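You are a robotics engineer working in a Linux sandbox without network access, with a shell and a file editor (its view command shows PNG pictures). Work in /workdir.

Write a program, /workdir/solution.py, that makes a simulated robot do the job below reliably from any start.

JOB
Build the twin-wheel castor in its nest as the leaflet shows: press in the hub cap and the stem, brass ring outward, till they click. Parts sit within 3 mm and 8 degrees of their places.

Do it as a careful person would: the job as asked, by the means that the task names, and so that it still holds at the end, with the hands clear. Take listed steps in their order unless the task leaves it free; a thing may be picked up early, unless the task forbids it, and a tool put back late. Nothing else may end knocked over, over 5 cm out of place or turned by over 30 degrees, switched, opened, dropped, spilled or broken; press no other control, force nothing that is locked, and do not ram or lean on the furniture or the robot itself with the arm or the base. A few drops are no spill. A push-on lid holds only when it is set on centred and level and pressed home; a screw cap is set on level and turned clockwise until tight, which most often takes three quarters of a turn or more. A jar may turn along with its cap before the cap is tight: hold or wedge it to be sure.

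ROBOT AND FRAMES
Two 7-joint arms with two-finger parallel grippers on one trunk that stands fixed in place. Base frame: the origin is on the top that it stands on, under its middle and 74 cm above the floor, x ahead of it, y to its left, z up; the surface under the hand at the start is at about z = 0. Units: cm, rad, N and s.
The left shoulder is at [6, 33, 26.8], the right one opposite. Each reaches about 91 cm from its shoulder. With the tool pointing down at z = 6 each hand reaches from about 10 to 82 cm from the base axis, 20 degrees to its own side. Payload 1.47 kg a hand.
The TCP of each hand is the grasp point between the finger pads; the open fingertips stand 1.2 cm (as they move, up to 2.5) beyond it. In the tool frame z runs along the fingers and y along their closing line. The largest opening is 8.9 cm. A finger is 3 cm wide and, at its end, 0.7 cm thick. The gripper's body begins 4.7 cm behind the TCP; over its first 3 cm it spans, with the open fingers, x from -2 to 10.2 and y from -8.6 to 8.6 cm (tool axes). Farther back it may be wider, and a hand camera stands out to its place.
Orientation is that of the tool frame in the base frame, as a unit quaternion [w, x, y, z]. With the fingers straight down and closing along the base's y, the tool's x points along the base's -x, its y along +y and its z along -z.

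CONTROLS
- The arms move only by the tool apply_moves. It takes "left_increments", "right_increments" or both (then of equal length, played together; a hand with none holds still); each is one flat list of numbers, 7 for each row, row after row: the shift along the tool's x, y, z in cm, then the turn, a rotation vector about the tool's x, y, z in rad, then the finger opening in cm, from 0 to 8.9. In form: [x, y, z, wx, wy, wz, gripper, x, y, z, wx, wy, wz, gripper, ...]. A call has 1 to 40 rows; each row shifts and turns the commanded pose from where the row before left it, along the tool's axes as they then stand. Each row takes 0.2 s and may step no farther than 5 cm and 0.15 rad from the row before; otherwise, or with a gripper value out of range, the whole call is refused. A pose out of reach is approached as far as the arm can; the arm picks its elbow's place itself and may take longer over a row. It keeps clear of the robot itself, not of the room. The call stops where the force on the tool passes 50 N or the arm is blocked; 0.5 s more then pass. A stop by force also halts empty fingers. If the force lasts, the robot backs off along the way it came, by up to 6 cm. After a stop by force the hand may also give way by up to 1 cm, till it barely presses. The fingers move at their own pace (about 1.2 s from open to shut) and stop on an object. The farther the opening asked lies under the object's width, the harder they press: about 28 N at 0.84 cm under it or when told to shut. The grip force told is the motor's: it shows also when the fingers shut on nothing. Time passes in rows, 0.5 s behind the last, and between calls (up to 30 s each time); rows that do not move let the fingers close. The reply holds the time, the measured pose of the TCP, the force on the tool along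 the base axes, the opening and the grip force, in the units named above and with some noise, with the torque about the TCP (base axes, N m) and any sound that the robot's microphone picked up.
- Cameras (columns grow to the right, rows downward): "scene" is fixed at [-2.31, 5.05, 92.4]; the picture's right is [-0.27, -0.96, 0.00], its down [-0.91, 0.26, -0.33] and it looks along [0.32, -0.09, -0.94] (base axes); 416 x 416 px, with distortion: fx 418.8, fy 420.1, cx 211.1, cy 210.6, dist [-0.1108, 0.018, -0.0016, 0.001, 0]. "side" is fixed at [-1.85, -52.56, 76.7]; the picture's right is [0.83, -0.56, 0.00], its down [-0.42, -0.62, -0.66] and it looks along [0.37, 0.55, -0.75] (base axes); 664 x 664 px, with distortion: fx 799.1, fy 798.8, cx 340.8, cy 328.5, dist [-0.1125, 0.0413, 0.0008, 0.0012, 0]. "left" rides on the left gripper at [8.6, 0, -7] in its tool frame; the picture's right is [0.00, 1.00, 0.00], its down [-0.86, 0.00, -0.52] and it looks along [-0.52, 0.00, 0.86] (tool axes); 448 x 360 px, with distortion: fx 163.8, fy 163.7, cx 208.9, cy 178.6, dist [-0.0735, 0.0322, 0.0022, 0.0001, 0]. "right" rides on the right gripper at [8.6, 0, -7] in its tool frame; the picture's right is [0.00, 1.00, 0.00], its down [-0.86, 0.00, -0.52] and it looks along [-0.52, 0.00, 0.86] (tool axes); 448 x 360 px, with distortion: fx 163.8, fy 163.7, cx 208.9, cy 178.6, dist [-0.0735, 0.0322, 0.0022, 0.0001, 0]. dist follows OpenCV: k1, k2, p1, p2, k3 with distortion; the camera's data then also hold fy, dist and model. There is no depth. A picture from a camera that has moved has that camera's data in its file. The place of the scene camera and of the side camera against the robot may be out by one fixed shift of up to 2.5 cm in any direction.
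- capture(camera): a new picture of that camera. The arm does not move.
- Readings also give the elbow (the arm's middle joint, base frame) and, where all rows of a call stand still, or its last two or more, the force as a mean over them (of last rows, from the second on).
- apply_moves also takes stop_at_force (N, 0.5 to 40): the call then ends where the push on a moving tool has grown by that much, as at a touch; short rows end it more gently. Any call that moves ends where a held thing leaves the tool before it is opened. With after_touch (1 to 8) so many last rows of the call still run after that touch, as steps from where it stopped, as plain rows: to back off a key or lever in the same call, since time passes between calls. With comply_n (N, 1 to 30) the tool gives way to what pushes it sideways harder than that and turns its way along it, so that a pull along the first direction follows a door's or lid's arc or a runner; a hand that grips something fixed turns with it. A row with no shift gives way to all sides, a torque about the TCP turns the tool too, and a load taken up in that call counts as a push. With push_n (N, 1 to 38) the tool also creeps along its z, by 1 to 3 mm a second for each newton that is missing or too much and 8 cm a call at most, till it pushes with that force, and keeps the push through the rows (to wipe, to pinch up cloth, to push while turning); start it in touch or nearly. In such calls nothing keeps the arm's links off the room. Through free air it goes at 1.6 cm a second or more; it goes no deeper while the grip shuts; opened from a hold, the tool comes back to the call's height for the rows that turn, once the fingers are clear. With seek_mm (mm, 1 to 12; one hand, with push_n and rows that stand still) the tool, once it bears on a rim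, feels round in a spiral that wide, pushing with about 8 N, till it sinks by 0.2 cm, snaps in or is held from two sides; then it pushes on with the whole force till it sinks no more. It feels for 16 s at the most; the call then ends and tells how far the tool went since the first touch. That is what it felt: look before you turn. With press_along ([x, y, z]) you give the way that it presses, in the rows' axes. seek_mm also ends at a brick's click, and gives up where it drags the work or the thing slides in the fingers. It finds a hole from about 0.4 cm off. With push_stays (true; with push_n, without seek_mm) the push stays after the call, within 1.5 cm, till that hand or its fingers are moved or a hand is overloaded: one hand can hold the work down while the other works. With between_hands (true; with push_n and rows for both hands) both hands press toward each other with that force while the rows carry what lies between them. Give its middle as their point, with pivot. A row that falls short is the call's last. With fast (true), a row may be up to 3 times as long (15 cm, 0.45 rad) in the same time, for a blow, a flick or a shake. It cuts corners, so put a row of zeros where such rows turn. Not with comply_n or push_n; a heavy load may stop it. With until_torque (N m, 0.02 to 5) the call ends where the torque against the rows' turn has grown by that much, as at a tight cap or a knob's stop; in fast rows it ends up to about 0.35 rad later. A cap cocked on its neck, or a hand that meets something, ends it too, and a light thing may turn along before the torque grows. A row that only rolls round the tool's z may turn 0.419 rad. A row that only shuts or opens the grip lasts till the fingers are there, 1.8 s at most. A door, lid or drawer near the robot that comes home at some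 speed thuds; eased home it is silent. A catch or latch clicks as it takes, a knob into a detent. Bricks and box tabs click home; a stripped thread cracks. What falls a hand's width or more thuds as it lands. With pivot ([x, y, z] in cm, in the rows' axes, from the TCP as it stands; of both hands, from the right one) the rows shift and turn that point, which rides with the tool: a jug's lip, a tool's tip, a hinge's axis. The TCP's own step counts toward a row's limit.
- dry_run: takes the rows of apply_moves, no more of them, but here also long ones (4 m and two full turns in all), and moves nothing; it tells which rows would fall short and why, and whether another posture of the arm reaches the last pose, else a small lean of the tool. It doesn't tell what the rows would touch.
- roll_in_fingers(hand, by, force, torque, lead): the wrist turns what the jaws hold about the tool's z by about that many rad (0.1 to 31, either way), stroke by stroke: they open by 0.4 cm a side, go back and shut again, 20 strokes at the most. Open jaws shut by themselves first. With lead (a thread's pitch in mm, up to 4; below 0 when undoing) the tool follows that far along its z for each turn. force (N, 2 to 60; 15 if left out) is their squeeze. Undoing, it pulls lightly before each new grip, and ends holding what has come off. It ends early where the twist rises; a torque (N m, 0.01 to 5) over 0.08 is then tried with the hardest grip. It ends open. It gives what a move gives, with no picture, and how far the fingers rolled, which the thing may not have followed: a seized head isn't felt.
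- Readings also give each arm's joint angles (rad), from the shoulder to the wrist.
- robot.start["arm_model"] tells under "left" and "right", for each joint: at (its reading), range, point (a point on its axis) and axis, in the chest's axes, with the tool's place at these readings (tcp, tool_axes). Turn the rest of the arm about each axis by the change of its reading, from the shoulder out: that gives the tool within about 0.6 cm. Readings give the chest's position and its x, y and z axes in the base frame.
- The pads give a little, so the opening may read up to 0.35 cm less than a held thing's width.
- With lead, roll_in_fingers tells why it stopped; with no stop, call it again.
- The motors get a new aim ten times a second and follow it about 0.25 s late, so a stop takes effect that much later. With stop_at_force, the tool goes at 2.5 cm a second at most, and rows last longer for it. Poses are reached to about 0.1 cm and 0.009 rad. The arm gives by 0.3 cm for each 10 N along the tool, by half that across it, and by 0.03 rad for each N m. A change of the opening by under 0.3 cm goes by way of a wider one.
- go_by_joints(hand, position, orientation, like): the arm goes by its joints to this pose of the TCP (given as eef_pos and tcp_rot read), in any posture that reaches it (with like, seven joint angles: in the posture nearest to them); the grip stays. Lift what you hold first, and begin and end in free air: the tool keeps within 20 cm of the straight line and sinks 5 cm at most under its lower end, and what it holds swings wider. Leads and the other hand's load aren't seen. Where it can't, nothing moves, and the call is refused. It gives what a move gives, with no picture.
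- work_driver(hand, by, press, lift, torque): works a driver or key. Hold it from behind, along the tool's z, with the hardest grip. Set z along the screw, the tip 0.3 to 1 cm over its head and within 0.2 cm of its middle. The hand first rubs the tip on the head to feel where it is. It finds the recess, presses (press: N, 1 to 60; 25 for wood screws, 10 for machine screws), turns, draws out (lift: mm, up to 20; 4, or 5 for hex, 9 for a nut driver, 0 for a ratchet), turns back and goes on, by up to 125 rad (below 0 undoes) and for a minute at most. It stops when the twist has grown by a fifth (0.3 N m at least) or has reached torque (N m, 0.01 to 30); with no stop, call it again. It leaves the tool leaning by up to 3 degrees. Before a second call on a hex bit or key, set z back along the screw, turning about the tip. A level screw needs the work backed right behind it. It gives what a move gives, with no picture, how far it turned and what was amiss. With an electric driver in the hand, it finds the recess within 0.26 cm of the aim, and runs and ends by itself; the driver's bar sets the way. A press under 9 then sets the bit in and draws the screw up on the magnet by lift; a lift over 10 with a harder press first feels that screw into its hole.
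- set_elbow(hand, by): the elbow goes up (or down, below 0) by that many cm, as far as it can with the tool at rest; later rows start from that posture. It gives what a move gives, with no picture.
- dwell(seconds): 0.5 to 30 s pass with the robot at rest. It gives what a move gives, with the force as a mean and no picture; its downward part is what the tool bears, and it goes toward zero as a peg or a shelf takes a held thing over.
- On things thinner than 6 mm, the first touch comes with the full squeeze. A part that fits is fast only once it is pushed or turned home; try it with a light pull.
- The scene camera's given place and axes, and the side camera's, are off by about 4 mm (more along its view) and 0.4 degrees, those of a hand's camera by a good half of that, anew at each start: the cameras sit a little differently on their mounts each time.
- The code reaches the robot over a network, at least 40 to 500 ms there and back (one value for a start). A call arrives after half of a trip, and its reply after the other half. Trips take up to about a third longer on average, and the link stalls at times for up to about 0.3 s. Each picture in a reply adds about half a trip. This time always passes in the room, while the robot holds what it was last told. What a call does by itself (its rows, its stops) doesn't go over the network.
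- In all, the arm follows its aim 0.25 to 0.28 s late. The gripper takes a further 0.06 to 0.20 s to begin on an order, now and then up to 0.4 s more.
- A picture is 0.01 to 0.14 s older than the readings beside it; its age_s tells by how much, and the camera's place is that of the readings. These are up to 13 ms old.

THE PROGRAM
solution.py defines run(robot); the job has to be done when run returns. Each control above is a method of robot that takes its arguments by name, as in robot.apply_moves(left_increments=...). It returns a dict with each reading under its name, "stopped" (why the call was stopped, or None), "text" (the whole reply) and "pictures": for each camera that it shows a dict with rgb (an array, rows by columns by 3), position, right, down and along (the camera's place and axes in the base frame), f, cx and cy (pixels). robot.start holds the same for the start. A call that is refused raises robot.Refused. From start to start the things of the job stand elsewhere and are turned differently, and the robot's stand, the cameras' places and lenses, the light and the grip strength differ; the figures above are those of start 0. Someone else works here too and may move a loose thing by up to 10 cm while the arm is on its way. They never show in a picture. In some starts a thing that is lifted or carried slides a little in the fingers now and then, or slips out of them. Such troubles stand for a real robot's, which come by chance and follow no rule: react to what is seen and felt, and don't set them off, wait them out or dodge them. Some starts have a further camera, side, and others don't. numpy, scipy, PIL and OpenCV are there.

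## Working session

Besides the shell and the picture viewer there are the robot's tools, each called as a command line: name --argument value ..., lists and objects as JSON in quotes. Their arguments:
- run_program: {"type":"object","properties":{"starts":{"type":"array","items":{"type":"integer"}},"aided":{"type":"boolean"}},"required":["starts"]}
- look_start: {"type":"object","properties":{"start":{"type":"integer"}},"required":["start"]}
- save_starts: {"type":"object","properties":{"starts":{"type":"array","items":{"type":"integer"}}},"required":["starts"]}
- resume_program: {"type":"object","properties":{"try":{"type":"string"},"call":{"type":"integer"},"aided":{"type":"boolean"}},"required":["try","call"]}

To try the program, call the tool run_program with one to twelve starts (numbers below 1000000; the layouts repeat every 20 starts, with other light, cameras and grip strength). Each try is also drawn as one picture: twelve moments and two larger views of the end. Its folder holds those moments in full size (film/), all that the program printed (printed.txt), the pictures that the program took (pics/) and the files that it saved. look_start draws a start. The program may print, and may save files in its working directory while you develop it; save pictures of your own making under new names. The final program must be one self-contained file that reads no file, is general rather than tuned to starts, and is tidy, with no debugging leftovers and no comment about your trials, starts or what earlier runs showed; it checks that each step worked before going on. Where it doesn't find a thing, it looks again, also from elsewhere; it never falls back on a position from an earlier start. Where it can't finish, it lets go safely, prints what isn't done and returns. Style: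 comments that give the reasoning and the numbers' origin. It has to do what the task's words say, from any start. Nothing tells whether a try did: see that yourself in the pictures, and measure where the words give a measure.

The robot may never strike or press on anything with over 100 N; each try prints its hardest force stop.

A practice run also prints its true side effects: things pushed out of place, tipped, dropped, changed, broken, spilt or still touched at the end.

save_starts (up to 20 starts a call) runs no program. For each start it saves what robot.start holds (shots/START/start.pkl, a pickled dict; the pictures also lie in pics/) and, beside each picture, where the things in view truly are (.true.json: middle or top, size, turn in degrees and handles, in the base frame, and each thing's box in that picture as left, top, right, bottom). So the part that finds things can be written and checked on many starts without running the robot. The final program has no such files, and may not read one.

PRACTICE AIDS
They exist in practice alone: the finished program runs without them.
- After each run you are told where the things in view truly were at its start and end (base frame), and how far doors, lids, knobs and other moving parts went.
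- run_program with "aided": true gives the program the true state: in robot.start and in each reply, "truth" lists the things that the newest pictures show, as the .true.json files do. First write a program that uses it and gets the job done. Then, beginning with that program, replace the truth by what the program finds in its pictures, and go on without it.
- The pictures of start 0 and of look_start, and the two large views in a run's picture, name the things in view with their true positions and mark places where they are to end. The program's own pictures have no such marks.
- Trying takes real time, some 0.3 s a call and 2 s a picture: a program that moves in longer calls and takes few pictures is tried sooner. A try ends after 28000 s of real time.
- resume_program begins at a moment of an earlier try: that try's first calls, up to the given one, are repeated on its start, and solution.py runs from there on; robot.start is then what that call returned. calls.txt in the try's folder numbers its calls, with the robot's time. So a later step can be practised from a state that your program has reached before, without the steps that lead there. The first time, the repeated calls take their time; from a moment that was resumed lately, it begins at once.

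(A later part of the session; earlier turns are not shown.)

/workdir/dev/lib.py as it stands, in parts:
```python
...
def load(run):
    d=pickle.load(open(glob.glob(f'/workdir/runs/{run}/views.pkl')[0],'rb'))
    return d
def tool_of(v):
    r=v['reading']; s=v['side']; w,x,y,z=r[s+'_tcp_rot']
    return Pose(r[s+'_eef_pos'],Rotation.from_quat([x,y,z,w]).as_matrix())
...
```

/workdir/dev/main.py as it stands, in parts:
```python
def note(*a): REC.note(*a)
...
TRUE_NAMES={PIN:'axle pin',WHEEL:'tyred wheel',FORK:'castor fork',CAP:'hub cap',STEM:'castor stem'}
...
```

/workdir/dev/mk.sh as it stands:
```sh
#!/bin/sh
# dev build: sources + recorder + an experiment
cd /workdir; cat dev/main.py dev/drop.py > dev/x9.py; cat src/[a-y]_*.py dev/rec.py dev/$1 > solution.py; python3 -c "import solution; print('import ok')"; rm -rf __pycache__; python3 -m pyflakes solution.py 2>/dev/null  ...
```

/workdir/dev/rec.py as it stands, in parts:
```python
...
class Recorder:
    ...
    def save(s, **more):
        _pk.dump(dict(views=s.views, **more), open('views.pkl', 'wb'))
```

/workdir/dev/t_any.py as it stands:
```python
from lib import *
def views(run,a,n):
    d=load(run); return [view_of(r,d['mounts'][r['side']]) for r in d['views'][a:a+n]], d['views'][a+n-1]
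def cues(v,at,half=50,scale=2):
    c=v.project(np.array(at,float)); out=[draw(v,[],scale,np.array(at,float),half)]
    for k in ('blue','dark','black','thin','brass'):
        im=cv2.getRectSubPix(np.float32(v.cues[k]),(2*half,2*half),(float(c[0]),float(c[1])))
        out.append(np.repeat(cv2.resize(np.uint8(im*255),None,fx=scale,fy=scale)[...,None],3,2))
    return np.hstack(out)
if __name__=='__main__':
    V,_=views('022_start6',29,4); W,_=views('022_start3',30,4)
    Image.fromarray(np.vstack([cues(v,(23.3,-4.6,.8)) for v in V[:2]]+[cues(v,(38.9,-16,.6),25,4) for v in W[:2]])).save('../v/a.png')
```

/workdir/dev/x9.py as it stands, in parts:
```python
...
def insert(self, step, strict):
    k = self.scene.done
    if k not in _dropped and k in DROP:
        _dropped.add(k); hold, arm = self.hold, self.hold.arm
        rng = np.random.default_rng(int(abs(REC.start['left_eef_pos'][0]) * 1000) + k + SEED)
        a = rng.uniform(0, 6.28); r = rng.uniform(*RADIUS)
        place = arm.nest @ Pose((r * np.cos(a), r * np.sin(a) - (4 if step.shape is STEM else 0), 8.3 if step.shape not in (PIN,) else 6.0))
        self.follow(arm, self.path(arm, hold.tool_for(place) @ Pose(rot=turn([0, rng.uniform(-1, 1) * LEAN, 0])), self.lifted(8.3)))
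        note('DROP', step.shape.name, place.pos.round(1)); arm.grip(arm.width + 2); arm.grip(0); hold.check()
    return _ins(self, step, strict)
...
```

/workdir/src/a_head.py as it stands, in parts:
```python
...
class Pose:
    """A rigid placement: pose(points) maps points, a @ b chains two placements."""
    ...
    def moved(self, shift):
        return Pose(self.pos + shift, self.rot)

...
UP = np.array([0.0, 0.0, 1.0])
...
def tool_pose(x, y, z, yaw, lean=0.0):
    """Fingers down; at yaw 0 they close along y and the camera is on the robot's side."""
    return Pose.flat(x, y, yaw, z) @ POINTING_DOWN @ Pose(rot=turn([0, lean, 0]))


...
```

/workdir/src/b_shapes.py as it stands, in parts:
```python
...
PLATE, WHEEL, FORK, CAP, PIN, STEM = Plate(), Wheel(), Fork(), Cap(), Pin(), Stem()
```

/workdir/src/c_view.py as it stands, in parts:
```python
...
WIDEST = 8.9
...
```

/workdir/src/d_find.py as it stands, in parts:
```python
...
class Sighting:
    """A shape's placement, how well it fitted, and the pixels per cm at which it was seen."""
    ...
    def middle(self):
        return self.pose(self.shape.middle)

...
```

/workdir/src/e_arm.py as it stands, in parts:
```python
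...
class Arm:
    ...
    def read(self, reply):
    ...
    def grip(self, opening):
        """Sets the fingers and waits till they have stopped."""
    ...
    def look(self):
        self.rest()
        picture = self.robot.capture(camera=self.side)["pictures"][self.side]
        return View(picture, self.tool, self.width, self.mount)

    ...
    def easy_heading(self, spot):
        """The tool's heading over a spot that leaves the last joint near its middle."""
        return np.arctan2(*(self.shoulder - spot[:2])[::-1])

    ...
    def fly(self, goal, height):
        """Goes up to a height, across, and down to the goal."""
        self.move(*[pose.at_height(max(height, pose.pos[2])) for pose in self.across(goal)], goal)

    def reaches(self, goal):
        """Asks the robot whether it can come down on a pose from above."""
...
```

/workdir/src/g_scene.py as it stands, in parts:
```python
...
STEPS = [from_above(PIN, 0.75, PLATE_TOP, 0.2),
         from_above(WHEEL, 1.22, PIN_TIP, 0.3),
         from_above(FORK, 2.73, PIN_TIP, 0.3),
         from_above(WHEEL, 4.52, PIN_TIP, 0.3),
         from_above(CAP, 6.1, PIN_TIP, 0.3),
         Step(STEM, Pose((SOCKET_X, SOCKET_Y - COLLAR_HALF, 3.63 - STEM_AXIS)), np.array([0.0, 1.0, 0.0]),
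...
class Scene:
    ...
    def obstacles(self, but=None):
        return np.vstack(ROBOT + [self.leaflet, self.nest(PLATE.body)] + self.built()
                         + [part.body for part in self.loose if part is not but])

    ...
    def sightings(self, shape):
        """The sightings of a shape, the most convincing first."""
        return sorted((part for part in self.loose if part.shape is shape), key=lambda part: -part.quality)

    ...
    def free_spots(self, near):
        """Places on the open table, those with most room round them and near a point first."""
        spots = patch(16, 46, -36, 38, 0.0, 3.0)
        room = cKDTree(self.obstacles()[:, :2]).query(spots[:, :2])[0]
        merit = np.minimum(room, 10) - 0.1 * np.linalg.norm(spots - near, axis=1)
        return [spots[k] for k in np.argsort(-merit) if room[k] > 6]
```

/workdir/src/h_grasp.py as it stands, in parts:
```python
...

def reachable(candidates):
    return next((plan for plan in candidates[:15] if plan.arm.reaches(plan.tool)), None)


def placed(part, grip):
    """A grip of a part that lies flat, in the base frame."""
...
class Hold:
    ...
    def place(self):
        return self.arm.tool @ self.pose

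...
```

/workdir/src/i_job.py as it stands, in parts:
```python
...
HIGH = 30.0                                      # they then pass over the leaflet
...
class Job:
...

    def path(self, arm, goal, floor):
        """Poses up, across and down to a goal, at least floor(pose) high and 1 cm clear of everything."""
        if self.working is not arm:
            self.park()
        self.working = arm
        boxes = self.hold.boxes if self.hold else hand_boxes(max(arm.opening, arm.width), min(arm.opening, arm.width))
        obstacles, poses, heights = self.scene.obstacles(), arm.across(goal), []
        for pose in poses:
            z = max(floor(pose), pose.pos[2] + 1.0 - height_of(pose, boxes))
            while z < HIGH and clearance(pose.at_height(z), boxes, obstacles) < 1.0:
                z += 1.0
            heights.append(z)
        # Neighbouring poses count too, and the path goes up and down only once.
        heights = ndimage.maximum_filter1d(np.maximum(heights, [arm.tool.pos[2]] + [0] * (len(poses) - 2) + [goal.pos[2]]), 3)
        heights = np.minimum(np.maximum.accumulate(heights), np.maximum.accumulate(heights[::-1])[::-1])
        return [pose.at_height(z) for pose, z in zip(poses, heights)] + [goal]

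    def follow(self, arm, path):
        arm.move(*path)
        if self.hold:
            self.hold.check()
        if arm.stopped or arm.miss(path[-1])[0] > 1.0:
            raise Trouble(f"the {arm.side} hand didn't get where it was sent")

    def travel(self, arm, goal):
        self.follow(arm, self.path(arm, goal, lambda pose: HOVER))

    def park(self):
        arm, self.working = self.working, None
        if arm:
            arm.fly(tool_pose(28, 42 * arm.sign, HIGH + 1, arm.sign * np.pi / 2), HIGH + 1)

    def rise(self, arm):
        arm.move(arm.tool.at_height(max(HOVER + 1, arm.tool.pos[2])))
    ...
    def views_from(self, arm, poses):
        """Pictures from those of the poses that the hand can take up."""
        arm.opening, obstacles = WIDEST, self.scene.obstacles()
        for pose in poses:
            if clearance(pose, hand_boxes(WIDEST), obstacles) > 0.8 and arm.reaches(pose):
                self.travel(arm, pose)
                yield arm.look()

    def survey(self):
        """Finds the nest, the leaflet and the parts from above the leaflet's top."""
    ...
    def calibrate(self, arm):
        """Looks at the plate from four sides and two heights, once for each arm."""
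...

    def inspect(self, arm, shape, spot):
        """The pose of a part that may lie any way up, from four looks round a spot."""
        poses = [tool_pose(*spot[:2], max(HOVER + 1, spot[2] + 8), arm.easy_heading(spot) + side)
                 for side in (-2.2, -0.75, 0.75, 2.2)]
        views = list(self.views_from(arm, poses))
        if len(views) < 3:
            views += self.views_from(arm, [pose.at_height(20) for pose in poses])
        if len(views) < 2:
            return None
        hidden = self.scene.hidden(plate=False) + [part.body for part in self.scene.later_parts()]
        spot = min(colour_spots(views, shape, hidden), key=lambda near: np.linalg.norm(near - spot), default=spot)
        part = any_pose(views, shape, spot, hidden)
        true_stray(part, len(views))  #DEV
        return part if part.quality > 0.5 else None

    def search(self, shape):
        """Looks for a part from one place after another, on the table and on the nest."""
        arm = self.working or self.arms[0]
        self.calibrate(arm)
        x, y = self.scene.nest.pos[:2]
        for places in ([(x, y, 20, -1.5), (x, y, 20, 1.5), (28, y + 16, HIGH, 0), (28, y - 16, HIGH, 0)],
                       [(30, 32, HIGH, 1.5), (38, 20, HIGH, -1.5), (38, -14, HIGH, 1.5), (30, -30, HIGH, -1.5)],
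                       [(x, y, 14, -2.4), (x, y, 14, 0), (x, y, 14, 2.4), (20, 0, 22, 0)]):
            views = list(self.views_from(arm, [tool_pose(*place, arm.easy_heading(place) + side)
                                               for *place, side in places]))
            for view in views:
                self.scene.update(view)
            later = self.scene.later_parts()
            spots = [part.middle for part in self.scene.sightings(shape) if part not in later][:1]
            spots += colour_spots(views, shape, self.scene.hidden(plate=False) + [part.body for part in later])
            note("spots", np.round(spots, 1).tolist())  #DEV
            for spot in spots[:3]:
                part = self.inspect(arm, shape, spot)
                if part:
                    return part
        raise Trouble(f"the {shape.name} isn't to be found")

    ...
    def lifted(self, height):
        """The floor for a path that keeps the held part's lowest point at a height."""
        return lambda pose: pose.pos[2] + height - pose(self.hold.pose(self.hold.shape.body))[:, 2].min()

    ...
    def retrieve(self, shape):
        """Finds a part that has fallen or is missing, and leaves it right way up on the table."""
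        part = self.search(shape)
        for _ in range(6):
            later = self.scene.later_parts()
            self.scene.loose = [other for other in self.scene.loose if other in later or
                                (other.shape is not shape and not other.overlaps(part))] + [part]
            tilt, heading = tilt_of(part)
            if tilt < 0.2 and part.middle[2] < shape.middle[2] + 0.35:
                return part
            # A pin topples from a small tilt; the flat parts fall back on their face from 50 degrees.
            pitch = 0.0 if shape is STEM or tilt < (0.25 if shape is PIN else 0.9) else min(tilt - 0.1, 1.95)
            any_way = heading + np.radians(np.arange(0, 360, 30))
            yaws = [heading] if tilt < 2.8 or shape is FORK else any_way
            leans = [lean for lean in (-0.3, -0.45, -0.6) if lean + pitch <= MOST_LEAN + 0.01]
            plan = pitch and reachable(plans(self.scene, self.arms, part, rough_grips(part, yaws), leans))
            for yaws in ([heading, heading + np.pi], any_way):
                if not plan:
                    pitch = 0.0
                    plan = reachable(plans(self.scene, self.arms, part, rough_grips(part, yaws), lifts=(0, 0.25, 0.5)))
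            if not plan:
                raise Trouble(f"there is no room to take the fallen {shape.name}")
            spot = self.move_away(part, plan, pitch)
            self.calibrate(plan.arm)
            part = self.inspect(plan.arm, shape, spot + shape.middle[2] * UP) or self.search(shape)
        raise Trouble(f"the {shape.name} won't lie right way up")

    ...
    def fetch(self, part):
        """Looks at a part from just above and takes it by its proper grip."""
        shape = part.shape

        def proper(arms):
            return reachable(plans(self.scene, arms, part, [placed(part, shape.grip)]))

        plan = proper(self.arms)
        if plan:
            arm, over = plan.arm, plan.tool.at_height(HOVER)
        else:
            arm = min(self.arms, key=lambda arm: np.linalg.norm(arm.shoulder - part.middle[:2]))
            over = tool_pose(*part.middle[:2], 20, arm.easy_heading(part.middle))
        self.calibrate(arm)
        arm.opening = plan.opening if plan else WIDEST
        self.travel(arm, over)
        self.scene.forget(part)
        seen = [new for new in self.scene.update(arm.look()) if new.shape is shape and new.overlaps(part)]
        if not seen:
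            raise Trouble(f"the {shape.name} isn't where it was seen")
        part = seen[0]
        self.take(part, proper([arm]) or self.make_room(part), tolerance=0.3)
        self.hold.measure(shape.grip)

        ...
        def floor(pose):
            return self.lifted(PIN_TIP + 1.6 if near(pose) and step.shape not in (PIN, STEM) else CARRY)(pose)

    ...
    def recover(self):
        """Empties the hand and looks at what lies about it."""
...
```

View /workdir/v/a.png

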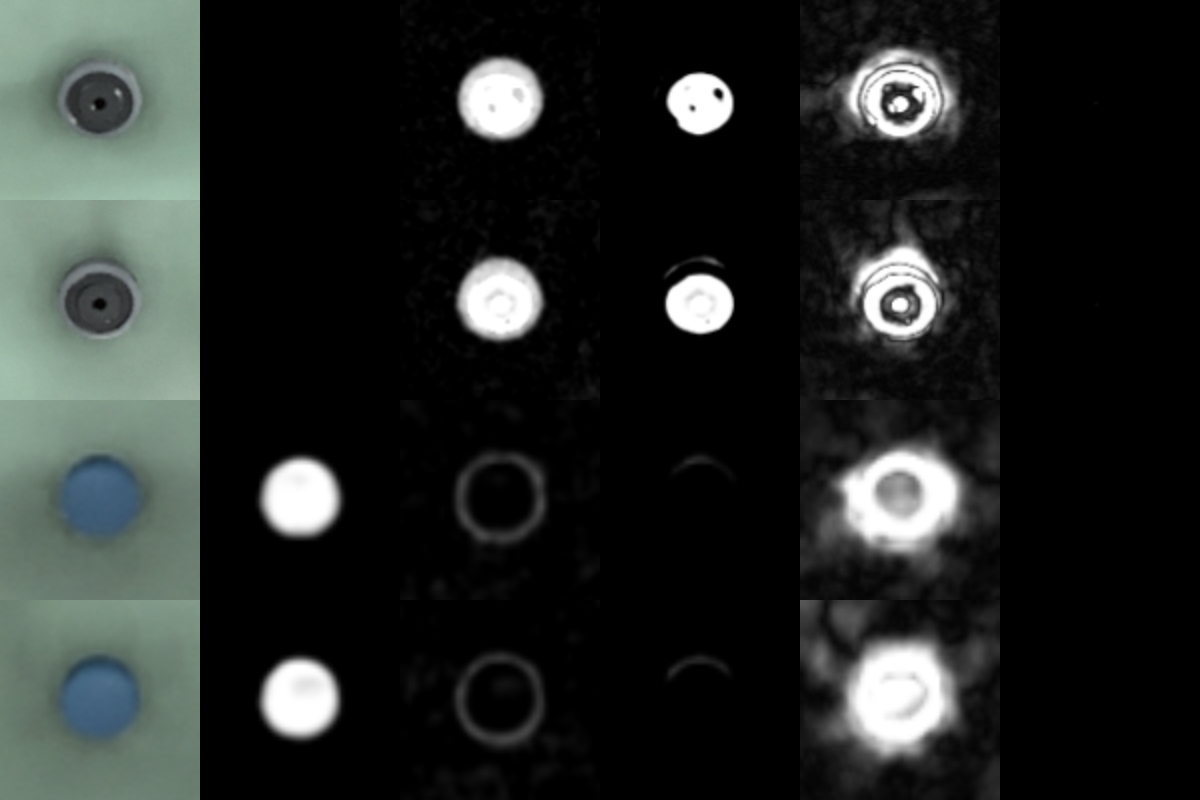

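```bash
cd /workdir/dev; python3 - <<'E'
from t_any import *
d=load('022_start3'); print([ (i,r['side'],np.round(tool_of(r).pos).tolist()) for i,r in enumerate(d['views']) if 42<=i<52])
print([t for t in d['views'][43]['truth'] if 'cap' in t['name']])
W,_=views('022_start3',42,2)
Image.fromarray(np.vstack([cues(v,(18.4,-20.5,1.2),25,4) for v in W[:2]])).save('../v/a.png')
E
grep -n -A14 'set down \[ 18.7' ../runs/022_start3/log.txt | cut -c1-300
```

```text
[(42, 'left', [19.0, -21.0, 12.0]), (43, 'left', [19.0, -21.0, 20.0]), (44, 'left', [19.0, -21.0, 20.0]), (45, 'left', [33.0, 2.0, 20.0]), (46, 'left', [33.0, 2.0, 20.0]), (47, 'left', [28.0, 18.0, 30.0]), (48, 'left', [28.0, -14.0, 30.0]), (49, 'left', [18.0, -21.0, 12.0]), (50, 'left', [18.0, -20.0, 20.0]), (51, 'left', [18.0, -20.0, 20.0])]
[{'name': 'hub cap', 'centre': [18.4, -20.5, 1.2], 'size': [2.4, 2.4, 1.1], 'yaw': -75.0, 'tilt': 82, 'foot_top_z': [-0.5, 2.8]}]
457:# set down [ 18.72727273 -21.2          0.        ] lean 1.17 z 2.5 low 1.0 False
458-415 apply l  3r d[0.0, 0.0, 0.0] g5.4 t472.1 p[20.59, -21.43, 2.49] yaw-5.7 z[-0.916, 0.09] F[-0.03, 0.13, 0.19] T[0.05, -0.03, 0.03] w5.39 f0.0 j7 -1.90
459-416 apply l  3r d[8.72, -0.05, -3.75] g5.4 t473.4 p[20.66, -21.35, 11.94] yaw-5.7 z[-0.914, 0.09] F[0.4, -0.6, -0.1] T[0.02, -0.02, 0.01] w5.39 f0.0 j7 -1.77
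460-417 dry_r l  7r d[8.68, -0.22, 6.04] g8.9 | every row is in reach
461-418 apply l  12r d[1.4, -0.24, 1.0] g8.9 t476.7 p[18.69, -21.18, 11.98] yaw-23.0 z[-0.002, -0.002] F[-0.6, 0.0, 0.1] T[-0.03, -0.03, -0.03] w8.83 f0.1 j7 -1.57
462-419 dwell l  t477.8 p[18.67, -21.22, 11.95] yaw-23.0 z[-0.004, -0.001] F[0.08, 0.09, -0.07] T[-0.01, -0.03, 0.02] w8.83 f0.1 j7 -1.57
463-420 captu l  | view 42
464-421 dry_r l  11r d[-0.0, -0.07, -0.01] g8.9 | left hand would fall short: row 3, 4, 5, 6, 7, 8, 9, 10, 11 (row 3: the arm would meet the other arm; short by 0.0 cm and 0.227 rad; another posture of the arm reaches the last pose)
465-422 dry_r l  15r d[0.03, -0.07, -0.01] g8.9 | left hand would fall short: row 3, 4, 5, 6, 7, 8, 9, 10, 11, 12, 13, 14, 15 (row 3: the arm would meet the other arm; short by 0.0 cm and 0.227 rad; another posture of the arm reaches the last pose)
466-423 dry_r l  5r d[-0.01, -0.01, -8.01] g8.9 | every row is in reach
467-424 apply l  7r d[0.0, -0.0, -8.01] g8.9 t480.6 p[18.65, -21.24, 20.03] yaw-23.0 z[-0.004, -0.001] F[0.4, 0.6, 0.0] T[0.0, -0.02, -0.01] w8.83 f0.1 j7 -1.62
468-425 dwell l  t481.8 p[18.66, -21.23, 20.01] yaw-23.0 z[-0.004, -0.001] F[0.06, -0.16, 0.13] T[-0.02, 0.02, -0.02] w8.83 f0.0 j7 -1.62
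469-426 captu l  | view 43
470-427 dry_r l  11r d[-0.01, -0.05, 0.01] g8.9 | left hand would fall short: row 3, 4, 5, 6, 7, 8, 9, 10, 11 (row 3: the arm would meet the other arm; short by 0.0 cm and 0.227 rad; another posture of the arm reaches the last pose)
471-428 dry_r l  15r d[0.02, -0.06, 0.01] g8.9 | left hand would fall short: row 3, 4, 5, 6, 7, 8, 9, 10, 11, 12, 13, 14, 15 (row 3: the arm would meet the other arm; short by 0.0 cm and 0.227 rad; another posture of the arm reaches the last pose)
```

View /workdir/v/a.png

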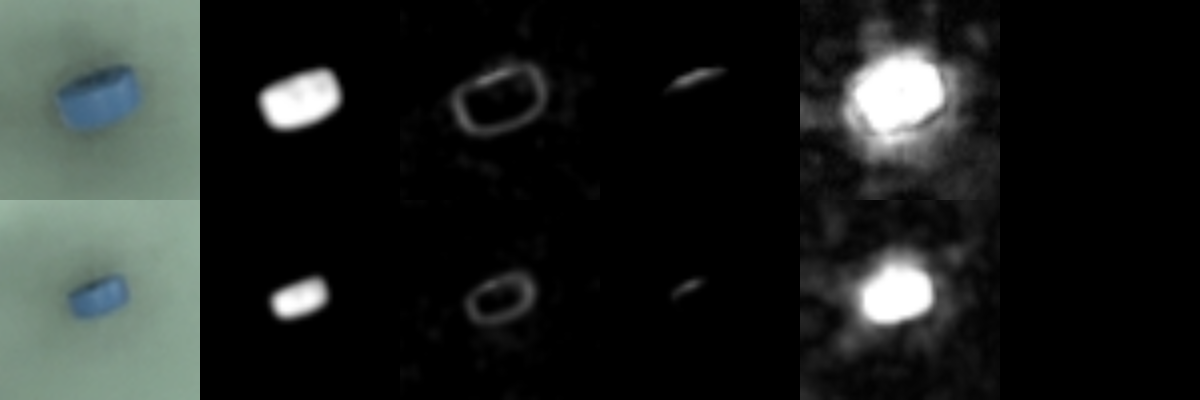

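```bash
cd /workdir; python3 - <<'E'
p='src/i_job.py'; s=open(p).read()
s=s.replace('''    def path(self, arm, goal, floor):
        """Poses up, across and down to a goal, at least floor(pose) high and 1 cm clear of everything."""
        if self.working is not arm:
            self.park()
        self.working = arm
''','''    def use(self, arm):
        """Gives an arm the table to itself."""
        if self.working is not arm:
            self.park()
        self.working = arm

    def park(self):
        arm, self.working = self.working, None
        if arm:
            arm.fly(tool_pose(22, 52 * arm.sign, HIGH + 1, arm.sign * np.pi / 2), HIGH + 1)

    def nearest_arm(self, spot):
        return min(self.arms, key=lambda arm: np.linalg.norm(arm.shoulder - spot[:2]))

    def reachable(self, candidates):
        """The first of some plans that its arm can carry out."""
        for plan in candidates[:15]:
            self.use(plan.arm)
            if plan.arm.reaches(plan.tool):
                return plan
        return None

    def path(self, arm, goal, floor):
        """Poses up, across and down to a goal, at least floor(pose) high and 1 cm clear of everything."""
        self.use(arm)
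''')
s=s.replace('''    def park(self):
        arm, self.working = self.working, None
        if arm:
            arm.fly(tool_pose(28, 42 * arm.sign, HIGH + 1, arm.sign * np.pi / 2), HIGH + 1)

''','')
s=s.replace('''        arm.opening, obstacles = WIDEST, self.scene.obstacles()
        for pose in poses:
''','''        self.use(arm)
        arm.opening, obstacles = WIDEST, self.scene.obstacles()
        for pose in poses:
''')
s=s.replace(' reachable(plans',' self.reachable(plans')
s=s.replace('''    def inspect(self, arm, shape, spot):
        """The pose of a part that may lie any way up, from four looks round a spot."""
''','''    def inspect(self, shape, spot):
        """The pose of a part that may lie any way up, from four looks round a spot."""
        arm = self.nearest_arm(spot)
        self.calibrate(arm)
''')
s=s.replace("self.inspect(arm, shape, spot)","self.inspect(shape, spot)")
s=s.replace('''            self.calibrate(plan.arm)
            part = self.inspect(plan.arm, shape, spot''','''            part = self.inspect(shape, spot''')
s=s.replace("arm = min(self.arms, key=lambda arm: np.linalg.norm(arm.shoulder - part.middle[:2]))","arm = self.nearest_arm(part.middle)")
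open(p,'w').write(s)
p='src/h_grasp.py'; s=open(p).read()
s=s.replace('''def reachable(candidates):
    return next((plan for plan in candidates[:15] if plan.arm.reaches(plan.tool)), None)


''','')
open(p,'w').write(s)
E
cat > dev/e_drop.py <<'E'

# dev only: data set of fallen parts
def any_pose(views, shape, spot, hidden): return Sighting(shape, Pose(spot), 1, 1)
def true_stray(part, n): REC.cases.append(dict(shape=part.shape.name, first=len(REC.views) - n, n=n, spot=part.pose.pos, before=REC.before))
def _run(self):
    self.survey(); REC.cases = []
    rng = np.random.default_rng(int(abs(REC.start['left_eef_pos'][0]) * 1000))
    for k in rng.permutation([0, 1, 2, 4, 5]):
        step = STEPS[k]; shape = step.shape
        try:
            self.fetch(self.scene.sightings(shape)[0]); hold, arm = self.hold, self.hold.arm
            onplate = rng.random() < 0.35
            a = rng.uniform(0, 6.28); r = rng.uniform(1, 7)
            spot = arm.nest((r * np.cos(a), r * np.sin(a), 0)) if onplate else self.scene.free_spots(hold.place.pos)[0]
            tool = tool_pose(0, 0, 0, arm.easy_heading(spot) + 1.2 * arm.sign, rng.uniform(-0.5, 0.5) if onplate else rng.uniform(0, 1.2))
            tool = tool.moved(spot + (8 if onplate else 6) * UP - (tool @ hold.pose).pos)
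            self.follow(arm, self.path(arm, tool, self.lifted(6)))
            arm.grip(arm.width + 2); self.hold = None; self.travel(arm, tool_pose(*spot[:2], 22, arm.tool.yaw)); arm.look()
            T = [t for t in REC.truth if t['name'] == TRUE_NAMES[shape]]
            t = min(T, key=lambda t: np.linalg.norm(t['centre'] - spot)); REC.before = t
            note('DROP', shape.name, t)
            c = np.array(t['centre']); self.scene.loose.append(Sighting(WHEEL, Pose(c - [0, 0, .75]), 0, 99))
            self.inspect(shape, c)
        except Exception as e:
            note('TROUBLE', repr(e)); self.recover()
    self.park(); _pk.dump(dict(cases=REC.cases, nest=(self.scene.nest.pos, self.scene.nest.yaw)), open('cases.pkl', 'wb'))
Job.run = _run
E
cat dev/main.py dev/e_drop.py > dev/x10.py; dev/mk.sh x10.py
```

```text
import ok
```

run_program --starts '[0,1,5,8,10,11,12,13,14,15]' --aided true

```text
start 0: the program ran to its end; ended at 319 s after 188 calls; force stops 0; side effects: castor cap is still touched; picture: runs/023_start0/film.png
truly, at the start (base frame, cm): axle pin middle [21.0, 4.9, 3.0], turned -33.0 degrees; tyred wheel middle [34.5, 5.7, 0.8], turned 59.0 degrees; tyred wheel middle [35.1, -17.9, 0.8], turned 167.0 degrees; castor fork middle [32.5, 16.7, 0.9], turned 112.0 degrees; hub cap middle [30.0, -29.6, 0.6], turned 143.0 degrees; castor stem middle [28.6, -24.1, 0.7], turned 3.0 degrees; leaflet middle [60.0, 1.8, 13.3], turned -85.0 degrees
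truly, at the end (base frame, cm): axle pin middle [21.0, -6.8, 0.8], turned 96.0 degrees; tyred wheel middle [27.1, -6.0, 1.5], turned 111.0 degrees; tyred wheel middle [35.1, -17.9, 0.8], turned 167.0 degrees; castor fork middle [32.5, 16.7, 0.9], turned 112.0 degrees; hub cap middle [31.9, -30.5, 7.1], turned 102.0 degrees; castor stem middle [24.4, -23.1, 0.7], turned -150.0 degrees; leaflet middle [60.0, 1.8, 13.3], turned -85.0 degrees
f"the {arm.side} hand didn't get where it was sent")
<run_path>.Trouble: the right hand didn't get where it was sent

During handling of the above exception, another exception occurred:

Traceback (most recent call last):
  File "solution.py", line 1601, in run
    try: job.run()
         ~~~~~~~^^
  File "solution.py", line 1640, in _run
    note('TROUBLE', repr(e)); self.recover()
                              ~~~~~~~~~~~~^^
  File "solution.py", line 1528, in recover
    self.set_down()
    ~~~~~~~~~~~~~^^
  File "solution.py", line 1353, in set_down
    self.follow(arm, self.path(arm, tool.moved(CARRY * UP), self.lifted(CARRY)))
    ~~~~~~~~~~~^^^^^^^^^^^^^^^^^^^^^^^^^^^^^^^^^^^^^^^^^^^^^^^^^^^^^^^^^^^^^^^^^
  File "solution.py", line 1219, in follow
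    raise Trouble(f"the {arm.side} hand didn't get where it was sent")
<run_path>.Trouble: the right hand didn't get where it was sent

start 1: the program ran to its end; ended at 143 s after 82 calls; force stops 0; side effects: castor fork is still touched; picture: runs/023_start1/film.png
truly, at the start (base frame, cm): axle pin middle [18.2, 15.8, 3.0], turned 61.0 degrees; tyred wheel middle [42.4, 27.2, 0.8], turned 153.0 degrees; tyred wheel middle [24.2, -8.8, 0.8], turned -25.0 degrees; castor fork middle [33.0, 38.6, 0.9], turned 87.0 degrees; hub cap middle [31.5, 20.7, 0.6], turned -150.0 degrees; castor stem middle [33.9, -6.4, 0.7], turned -12.0 degrees; leaflet middle [58.7, 13.0, 13.3], turned -92.0 degrees
truly, at the end (base frame, cm): axle pin middle [18.2, 15.8, 3.0], turned 61.0 degrees; tyred wheel middle [41.6, 31.5, 0.8], turned -113.0 degrees; tyred wheel middle [24.2, -8.8, 0.8], turned -25.0 degrees; castor fork middle [32.8, 37.8, 9.3], turned -10.0 degrees; hub cap middle [31.5, 20.7, 0.6], turned -150.0 degrees; castor stem middle [33.9, -6.4, 0.7], turned -12.0 degrees; leaflet middle [58.7, 13.0, 13.3], turned -92.0 degrees
e(f"the {arm.side} hand didn't get where it was sent")
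<run_path>.Trouble: the left hand didn't get where it was sent

During handling of the above exception, another exception occurred:

Traceback (most recent call last):
  File "solution.py", line 1601, in run
    try: job.run()
         ~~~~~~~^^
  File "solution.py", line 1640, in _run
    note('TROUBLE', repr(e)); self.recover()
                              ~~~~~~~~~~~~^^
  File "solution.py", line 1528, in recover
    self.set_down()
    ~~~~~~~~~~~~~^^
  File "solution.py", line 1353, in set_down
    self.follow(arm, self.path(arm, tool.moved(CARRY * UP), self.lifted(CARRY)))
    ~~~~~~~~~~~^^^^^^^^^^^^^^^^^^^^^^^^^^^^^^^^^^^^^^^^^^^^^^^^^^^^^^^^^^^^^^^^^
  File "solution.py", line 1219, in follow
    raise Trouble(f"the {arm.side} hand didn't get where it was sent")
<run_path>.Trouble: the left hand didn't get where it was sent

start 5: the program ran to its end; ended at 314 s after 179 calls; force stops 0; side effects: none; picture: runs/023_start5/film.png
truly, at the start (base frame, cm): axle pin middle [41.7, 11.9, 3.0], turned -123.0 degrees; tyred wheel middle [20.4, 18.6, 0.8], turned -86.0 degrees; tyred wheel middle [32.6, -33.6, 0.8], turned -11.0 degrees; castor fork middle [34.5, 21.0, 0.9], turned 95.0 degrees; hub cap middle [42.4, -12.9, 0.6], turned 178.0 degrees; castor stem middle [23.3, -18.0, 0.7], turned -20.0 degrees; leaflet middle [55.6, 8.0, 13.3], turned -90.0 degrees
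truly, at the end (base frame, cm): axle pin middle [35.3, -2.7, 1.8], turned 92.0 degrees; tyred wheel middle [20.7, 24.2, 0.8], turned -86.0 degrees; tyred wheel middle [32.6, -33.6, 0.8], turned -11.0 degrees; castor fork middle [36.5, 24.4, 0.9], turned 140.0 degrees; hub cap middle [42.4, -12.9, 0.6], turned 178.0 degrees; castor stem middle [20.3, -17.7, 0.7], turned -114.0 degrees

start 8: the program ran to its end; ended at 309 s after 311 calls; force stops 0; side effects: castor wheel low is still touched; picture: runs/023_start8/film.png
truly, at the start (base frame, cm): axle pin middle [36.2, 10.8, 3.0], turned -118.0 degrees; tyred wheel middle [26.1, -7.6, 0.8], turned 25.0 degrees; tyred wheel middle [26.7, -17.8, 0.8], turned -83.0 degrees; castor fork middle [36.6, 21.6, 0.9], turned 135.0 degrees; hub cap middle [18.8, 0.0, 0.6], turned 49.0 degrees; castor stem middle [33.9, -9.9, 0.7], turned -2.0 degrees; leaflet middle [56.8, -4.5, 13.3], turned -88.0 degrees
truly, at the end (base frame, cm): axle pin middle [29.0, 17.5, 0.8], turned -86.0 degrees; tyred wheel middle [18.1, -6.2, 28.5], turned -71.0 degrees; tyred wheel middle [26.7, -17.8, 0.8], turned -83.0 degrees; castor fork middle [36.6, 21.6, 0.9], turned 135.0 degrees; hub cap middle [42.6, 0.0, 0.6], turned 93.0 degrees; castor stem middle [33.9, -9.9, 0.7], turned -2.0 degrees; leaflet middle [56.8, -4.5, 13.3], turned -88.0 degrees
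tion.py", line 1632, in _run
    self.follow(arm, self.path(arm, tool, self.lifted(6)))
    ~~~~~~~~~~~^^^^^^^^^^^^^^^^^^^^^^^^^^^^^^^^^^^^^^^^^^^
  File "solution.py", line 1219, in follow
    raise Trouble(f"the {arm.side} hand didn't get where it was sent")
<run_path>.Trouble: the right hand didn't get where it was sent

During handling of the above exception, another exception occurred:

Traceback (most recent call last):
  File "solution.py", line 1601, in run
    try: job.run()
         ~~~~~~~^^
  File "solution.py", line 1640, in _run
    note('TROUBLE', repr(e)); self.recover()
                              ~~~~~~~~~~~~^^
  File "solution.py", line 1528, in recover
    self.set_down()
    ~~~~~~~~~~~~~^^
  File "solution.py", line 1352, in set_down
    raise Trouble(f"there is no room to set the {hold.shape.name} down")
<run_path>.Trouble: there is no room to set the wheel down

start 10: the program ran to its end; ended at 219 s after 149 calls; force stops 1, the hardest at 50 N; side effects: none; picture: runs/023_start10/film.png
truly, at the start (base frame, cm): axle pin middle [40.7, 9.2, 3.0], turned 161.0 degrees; tyred wheel middle [42.8, -4.3, 0.8], turned -80.0 degrees; tyred wheel middle [15.8, -7.3, 0.8], turned -128.0 degrees; castor fork middle [29.5, 15.2, 0.9], turned 156.0 degrees; hub cap middle [41.7, -14.0, 0.6], turned 4.0 degrees; castor stem middle [32.8, -23.8, 0.7], turned -9.0 degrees; leaflet middle [59.7, -5.7, 13.3], turned -91.0 degrees
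truly, at the end (base frame, cm): axle pin middle [40.7, 9.2, 3.0], turned 161.0 degrees; tyred wheel middle [47.5, 21.7, 0.8], turned -119.0 degrees; tyred wheel middle [15.8, -7.3, 0.8], turned -128.0 degrees; castor fork middle [27.2, 15.2, 0.9], turned -141.0 degrees; hub cap middle [41.7, -14.0, 0.6], turned 4.0 degrees; castor stem middle [32.8, -23.8, 0.7], turned -9.0 degrees; leaflet middle [59.7, -5.7, 13.3], turned -91.0 degrees

start 11: the program ran to its end; ended at 83 s after 48 calls; force stops 0; side effects: castor cap is still touched; picture: runs/023_start11/film.png
truly, at the start (base frame, cm): axle pin middle [36.3, 22.2, 3.0], turned -164.0 degrees; tyred wheel middle [13.9, 7.7, 0.8], turned -115.0 degrees; tyred wheel middle [21.4, -29.6, 0.8], turned -90.0 degrees; castor fork middle [28.6, 12.4, 0.9], turned 79.0 degrees; hub cap middle [19.1, -10.3, 0.6], turned -63.0 degrees; castor stem middle [31.7, -7.4, 0.7], turned -38.0 degrees; leaflet middle [51.5, 8.7, 13.3], turned -91.0 degrees
truly, at the end (base frame, cm): axle pin middle [36.3, 22.2, 3.0], turned -164.0 degrees; tyred wheel middle [13.9, 7.7, 0.8], turned -115.0 degrees; tyred wheel middle [21.4, -29.6, 0.8], turned -90.0 degrees; castor fork middle [28.6, 12.4, 0.9], turned 79.0 degrees; hub cap middle [17.1, -10.7, 7.0], turned -108.0 degrees; castor stem middle [31.7, -7.4, 0.7], turned -38.0 degrees; leaflet middle [51.5, 8.7, 13.3], turned -91.0 degrees
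f"the {arm.side} hand didn't get where it was sent")
<run_path>.Trouble: the right hand didn't get where it was sent

During handling of the above exception, another exception occurred:

Traceback (most recent call last):
  File "solution.py", line 1601, in run
    try: job.run()
         ~~~~~~~^^
  File "solution.py", line 1640, in _run
    note('TROUBLE', repr(e)); self.recover()
                              ~~~~~~~~~~~~^^
  File "solution.py", line 1528, in recover
    self.set_down()
    ~~~~~~~~~~~~~^^
  File "solution.py", line 1353, in set_down
    self.follow(arm, self.path(arm, tool.moved(CARRY * UP), self.lifted(CARRY)))
    ~~~~~~~~~~~^^^^^^^^^^^^^^^^^^^^^^^^^^^^^^^^^^^^^^^^^^^^^^^^^^^^^^^^^^^^^^^^^
  File "solution.py", line 1219, in follow
    raise Trouble(f"the {arm.side} hand didn't get where it was sent")
<run_path>.Trouble: the right hand didn't get where it was sent

start 12: the program ran to its end; ended at 361 s after 207 calls; force stops 0; side effects: none; picture: runs/023_start12/film.png
truly, at the start (base frame, cm): axle pin middle [28.3, 32.0, 3.0], turned 145.0 degrees; tyred wheel middle [46.9, 29.0, 0.8], turned 166.0 degrees; tyred wheel middle [22.5, -27.8, 0.8], turned 156.0 degrees; castor fork middle [35.3, 26.6, 0.9], turned 105.0 degrees; hub cap middle [26.3, -13.6, 0.6], turned -29.0 degrees; castor stem middle [27.1, -5.1, 0.7], turned 12.0 degrees; leaflet middle [49.8, -4.9, 13.3], turned -98.0 degrees
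truly, at the end (base frame, cm): axle pin middle [39.5, 0.5, 1.4], turned 162.0 degrees; tyred wheel middle [47.5, 38.9, 0.8], turned -124.0 degrees; tyred wheel middle [22.5, -27.8, 0.8], turned 156.0 degrees; castor fork middle [37.3, 3.4, 2.1], turned 60.0 degrees; hub cap middle [34.0, 7.3, 2.4], turned -65.0 degrees; castor stem middle [27.1, -5.1, 0.7], turned 12.0 degrees

start 13: the program ran to its end; ended at 409 s after 250 calls; force stops 0; side effects: none; picture: runs/023_start13/film.png
truly, at the start (base frame, cm): axle pin middle [26.1, 6.4, 3.0], turned -156.0 degrees; tyred wheel middle [31.6, 26.1, 0.8], turned 91.0 degrees; tyred wheel middle [12.8, 2.8, 0.8], turned 22.0 degrees; castor fork middle [18.8, 41.3, 0.9], turned 152.0 degrees; hub cap middle [37.2, -14.1, 0.6], turned -68.0 degrees; castor stem middle [36.0, -3.4, 0.7], turned -42.0 degrees; leaflet middle [54.3, 23.4, 13.3], turned -75.0 degrees
truly, at the end (base frame, cm): axle pin middle [26.5, -7.2, 0.8], turned -104.0 degrees; tyred wheel middle [32.5, 32.3, 0.8], turned -113.0 degrees; tyred wheel middle [12.8, 2.8, 0.8], turned 22.0 degrees; castor fork middle [21.8, 38.0, 0.9], turned -170.0 degrees; hub cap middle [62.6, -26.6, 1.2], turned 119.0 degrees; castor stem middle [32.4, 0.9, 0.7], turned -108.0 degrees

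start 14: the program ran to its end; ended at 337 s after 159 calls; force stops 0; side effects: none; picture: runs/023_start14/film.png
truly, at the start (base frame, cm): axle pin middle [13.7, 16.1, 3.0], turned 168.0 degrees; tyred wheel middle [27.2, 15.7, 0.8], turned 176.0 degrees; tyred wheel middle [26.6, -2.8, 0.8], turned -102.0 degrees; castor fork middle [35.8, 30.5, 0.9], turned 133.0 degrees; hub cap middle [25.8, 7.2, 0.6], turned 1.0 degrees; castor stem middle [40.2, 2.9, 0.7], turned -25.0 degrees; leaflet middle [54.3, 12.7, 13.3], turned -87.0 degrees
truly, at the end (base frame, cm): axle pin middle [26.7, 5.4, 1.4], turned -46.0 degrees; tyred wheel middle [23.7, 21.3, 0.8], turned -71.0 degrees; tyred wheel middle [26.6, -2.8, 0.8], turned -102.0 degrees; castor fork middle [32.6, 34.7, 0.9], turned -112.0 degrees; hub cap middle [25.8, 7.2, 0.6], turned 1.0 degrees; castor stem middle [35.1, -12.4, 0.7], turned 34.0 degrees

start 15: the program ran to its end; ended at 304 s after 161 calls; force stops 0; side effects: none; picture: runs/023_start15/film.png
truly, at the start (base frame, cm): axle pin middle [10.2, 11.9, 3.0], turned -68.0 degrees; tyred wheel middle [25.3, 5.5, 0.8], turned -90.0 degrees; tyred wheel middle [15.5, -8.3, 0.8], turned 99.0 degrees; castor fork middle [24.3, 17.5, 0.9], turned 151.0 degrees; hub cap middle [22.7, -6.6, 0.6], turned -80.0 degrees; castor stem middle [29.3, -7.5, 0.7], turned -34.0 degrees; leaflet middle [53.8, -9.2, 13.3], turned -77.0 degrees
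truly, at the end (base frame, cm): axle pin middle [10.2, 11.9, 3.0], turned -68.0 degrees; tyred wheel middle [17.8, 6.8, 0.8], turned 73.0 degrees; tyred wheel middle [15.5, -8.3, 0.8], turned 99.0 degrees; castor fork middle [19.1, 17.8, 0.9], turned -34.0 degrees; hub cap middle [19.0, -19.2, 0.6], turned -174.0 degrees; castor stem middle [32.0, -16.0, 0.7], turned -127.0 degrees
```

```bash
cd /workdir; for s in 0 1 5 8 10 11 12 14 15; do echo "== $s"; grep -B2 -m2 -E "TROUBLE" runs/023_start$s/log.txt | cut -c1-330; done
```

```text
== 0
# took hub cap right yaw -150 lean 0.0 open 0.0 x -0.03 near-far [-0.09 -0.  ] q 0.38 w 2.41
186 apply r  18r d[0.59, 0.9, -4.68] g0.0 t317.8 p[30.97, -30.32, 9.04] yaw167.1 z[0.36, -0.088] F[0.3, -0.6, 0.0] T[0.01, 0.0, 0.0] w2.41 f27.9 j7 1.28 | right hand out of reach, approached as far as the arm can: row 9 (row 9: joint 4 at its end (1 is at the shoulder); short by 0.2 cm and 0.07 rad)
# TROUBLE Trouble("the right hand didn't get where it was sent")
== 1
# took fork left yaw 90 lean 0.0 open 0.0 x -0.24 near-far [-0.07  0.02] q 0.68 w 4.82
80 apply l  29r d[-5.44, 2.7, -9.25] g0.0 t142.0 p[31.19, 37.97, 10.38] yaw169.3 z[0.412, -0.082] F[0.1, -0.1, -0.1] T[-0.01, 0.01, -0.02] w4.82 f27.0 j7 0.20 | left hand out of reach, approached as far as the arm can: row 14 (row 14: joint 4 at its end (1 is at the shoulder); short by 0.9 cm and 0.122 rad)
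# TROUBLE Trouble("the left hand didn't get where it was sent")
== 5
124 dwell r  t207.4 p[20.31, -17.71, 12.04] yaw-6.9 z[-0.004, 0.0] F[-0.1, 0.13, 0.01] T[0.0, 0.05, 0.0] w8.89 f0.1 j7 -1.24
125 captu r  | view 27
# TROUBLE IndexError('list index out of range')
--
173 apply l {'stop_at': 5} 1r d[0.01, -0.03, 0.06] g7.0 t302.2 p[20.42, 18.68, 2.54] yaw89.8 z[-0.001, 0.001] F[0.3, 0.9, 0.1] T[-0.03, 0.01, -0.02] w7.0 f0.1 j7 -0.22
174 apply l  3r d[0.0, 0.0, 0.0] g0.0 t304.5 p[20.43, 18.67, 2.54] yaw89.8 z[-0.001, 0.001] F[0.02, -0.11, 0.06] T[0.01, 0.01, 0.0] w0.01 f17.6 j7 -0.22
# TROUBLE Trouble('the fingers shut at 0.01 cm, not on the wheel')
== 8
128 dwell l  t232.2 p[42.66, 0.0, 12.0] yaw-96.2 z[0.0, 0.003] F[0.13, 0.01, -0.22] T[0.02, 0.02, 0.01] w8.89 f0.1 j7 2.67
129 captu l  | view 27
# TROUBLE IndexError('list index out of range')
--
# took wheel right yaw -105 lean -0.0 open 0.0 x -0.02 near-far [-0.02 -0.1 ] q 0.71 w 4.97
150 apply r  27r d[-10.34, -6.44, -14.68] g0.0 t281.4 p[16.46, -6.17, 29.25] yaw178.0 z[0.882, -0.033] F[-0.4, -0.1, 0.4] T[0.03, 0.0, -0.03] w4.97 f19.4 j7 2.16 | right hand out of reach, approached as far as the arm can: row 21 (row 21: the arm would meet the robot's body; short by 3.1 cm and 0.0 rad)
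# TROUBLE Trouble("the right hand didn't get where it was sent")
== 10
132 dry_r l  9r d[44.37, 0.91, 25.05] g8.9 | left hand would fall short: row 5, 6, 7, 8, 9 (row 5: the arm would meet the other arm; short by 3.1 cm and 0.07 rad; no clear posture reaches the last pose from here; it does with the tool turned by [0.227, -0.122, 0.0] rad about the base axes)
133 apply l  20r d[44.7, 1.83, 10.93] g8.9 t195.2 p[33.95, 24.83, 20.1] yaw125.4 z[-0.004, -0.003] F[-0.7, -0.4, -0.7] T[-0.02, 0.01, 0.0] w8.9 f0.0 j7 0.14 | left hand out of reach, approached as far as the arm can: row 14 (row 14: the arm would meet the other arm; short by 1.3 cm and 0.035 rad)
# TROUBLE Trouble("the left hand didn't get where it was sent")
--
136 dwell l  t198.4 p[33.96, 24.82, 20.18] yaw125.4 z[-0.002, -0.004] F[-0.29, -0.09, 0.25] T[0.05, 0.03, -0.03] w8.9 f0.1 j7 0.14
137 captu l  | view 24
# TROUBLE IndexError('list index out of range')
== 11
# took hub cap right yaw -90 lean -0.0 open 0.0 x -0.11 near-far [-0.11 -0.02] q 0.54 w 2.39
46 apply r  17r d[-4.33, -1.76, -7.07] g0.0 t81.1 p[16.58, -11.21, 9.03] yaw-140.6 z[0.272, 0.221] F[-0.4, -0.3, 0.6] T[-0.04, -0.01, -0.01] w2.39 f27.8 j7 1.40 | right hand out of reach, approached as far as the arm can: row 10 (row 10: joint 4 at its end (1 is at the shoulder); short by 0.3 cm and 0.07 rad)
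# TROUBLE Trouble("the right hand didn't get where it was sent")
== 12
201 apply r  40r d[-8.66, 9.02, 11.05] g8.9 t345.2 p[24.27, -32.15, 19.93] yaw46.0 z[0.002, 0.001] F[-0.8, 0.4, -0.4] T[0.01, 0.03, 0.01] w8.86 f0.0 j7 1.08 | right hand out of reach, approached as far as the arm can: row 23 (row 23: the arm would meet the robot's body; short by 0.6 cm and 0.07 rad)
202 apply r  9r d[3.62, -7.4, -0.0] g8.9 t347.6 p[30.34, -38.25, 19.92] yaw104.7 z[0.0, -0.0] F[0.2, -0.5, 0.4] T[0.01, 0.05, 0.01] w8.86 f0.1 j7 0.14
# TROUBLE Trouble("the right hand didn't get where it was sent")
== 14
149 apply l  3r d[0.0, 0.0, 0.0] g4.1 t314.7 p[33.52, -9.98, 2.75] yaw122.6 z[0.001, 0.002] F[0.31, 0.02, -0.05] T[-0.01, -0.02, 0.0] w4.16 f0.1 j7 0.72
150 apply l  3r d[-0.0, -0.0, -9.31] g4.1 t316.2 p[33.6, -9.97, 12.05] yaw122.6 z[0.003, 0.001] F[-0.6, -0.4, 0.3] T[-0.02, -0.03, 0.01] w4.16 f0.0 j7 0.65
# TROUBLE Trouble('there was no room to take the stem')
--
153 dwell l  t320.4 p[33.56, -10.01, 12.17] yaw122.6 z[0.001, 0.002] F[-0.24, 0.14, -0.22] T[-0.03, -0.01, -0.03] w4.75 f0.0 j7 0.65
154 captu l  | view 30
# TROUBLE IndexError('list index out of range')
== 15
# took fork left yaw 153 lean -0.0 open 0.0 x -0.37 near-far [-0.05 -0.03] q 0.75 w 4.87
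45 apply l  11r d[-2.55, 0.51, -6.36] g0.0 t87.4 p[22.5, 17.77, 8.9] yaw173.6 z[0.113, -0.012] F[0.1, 0.8, -0.5] T[0.0, 0.0, -0.01] w0.01 f16.0 j7 1.11 STOP  the held thing left the tool; the commanded pose is now the
# TROUBLE Trouble('the fork slipped out of the fingers')
--
# took wheel left yaw 0 lean -0.0 open 0.0 x 0.04 near-far [-0.03  0.1 ] q 0.55 w 4.97
152 apply l  28r d[0.2, 4.39, -6.19] g0.0 t287.2 p[18.56, 5.43, 8.87] yaw177.6 z[0.124, -0.011] F[0.5, -0.7, 1.4] T[-0.03, 0.0, 0.01] w0.0 f14.7 j7 1.64 STOP  the held thing left the tool; the commanded pose is now the
# TROUBLE Trouble('the wheel slipped out of the fingers')
```

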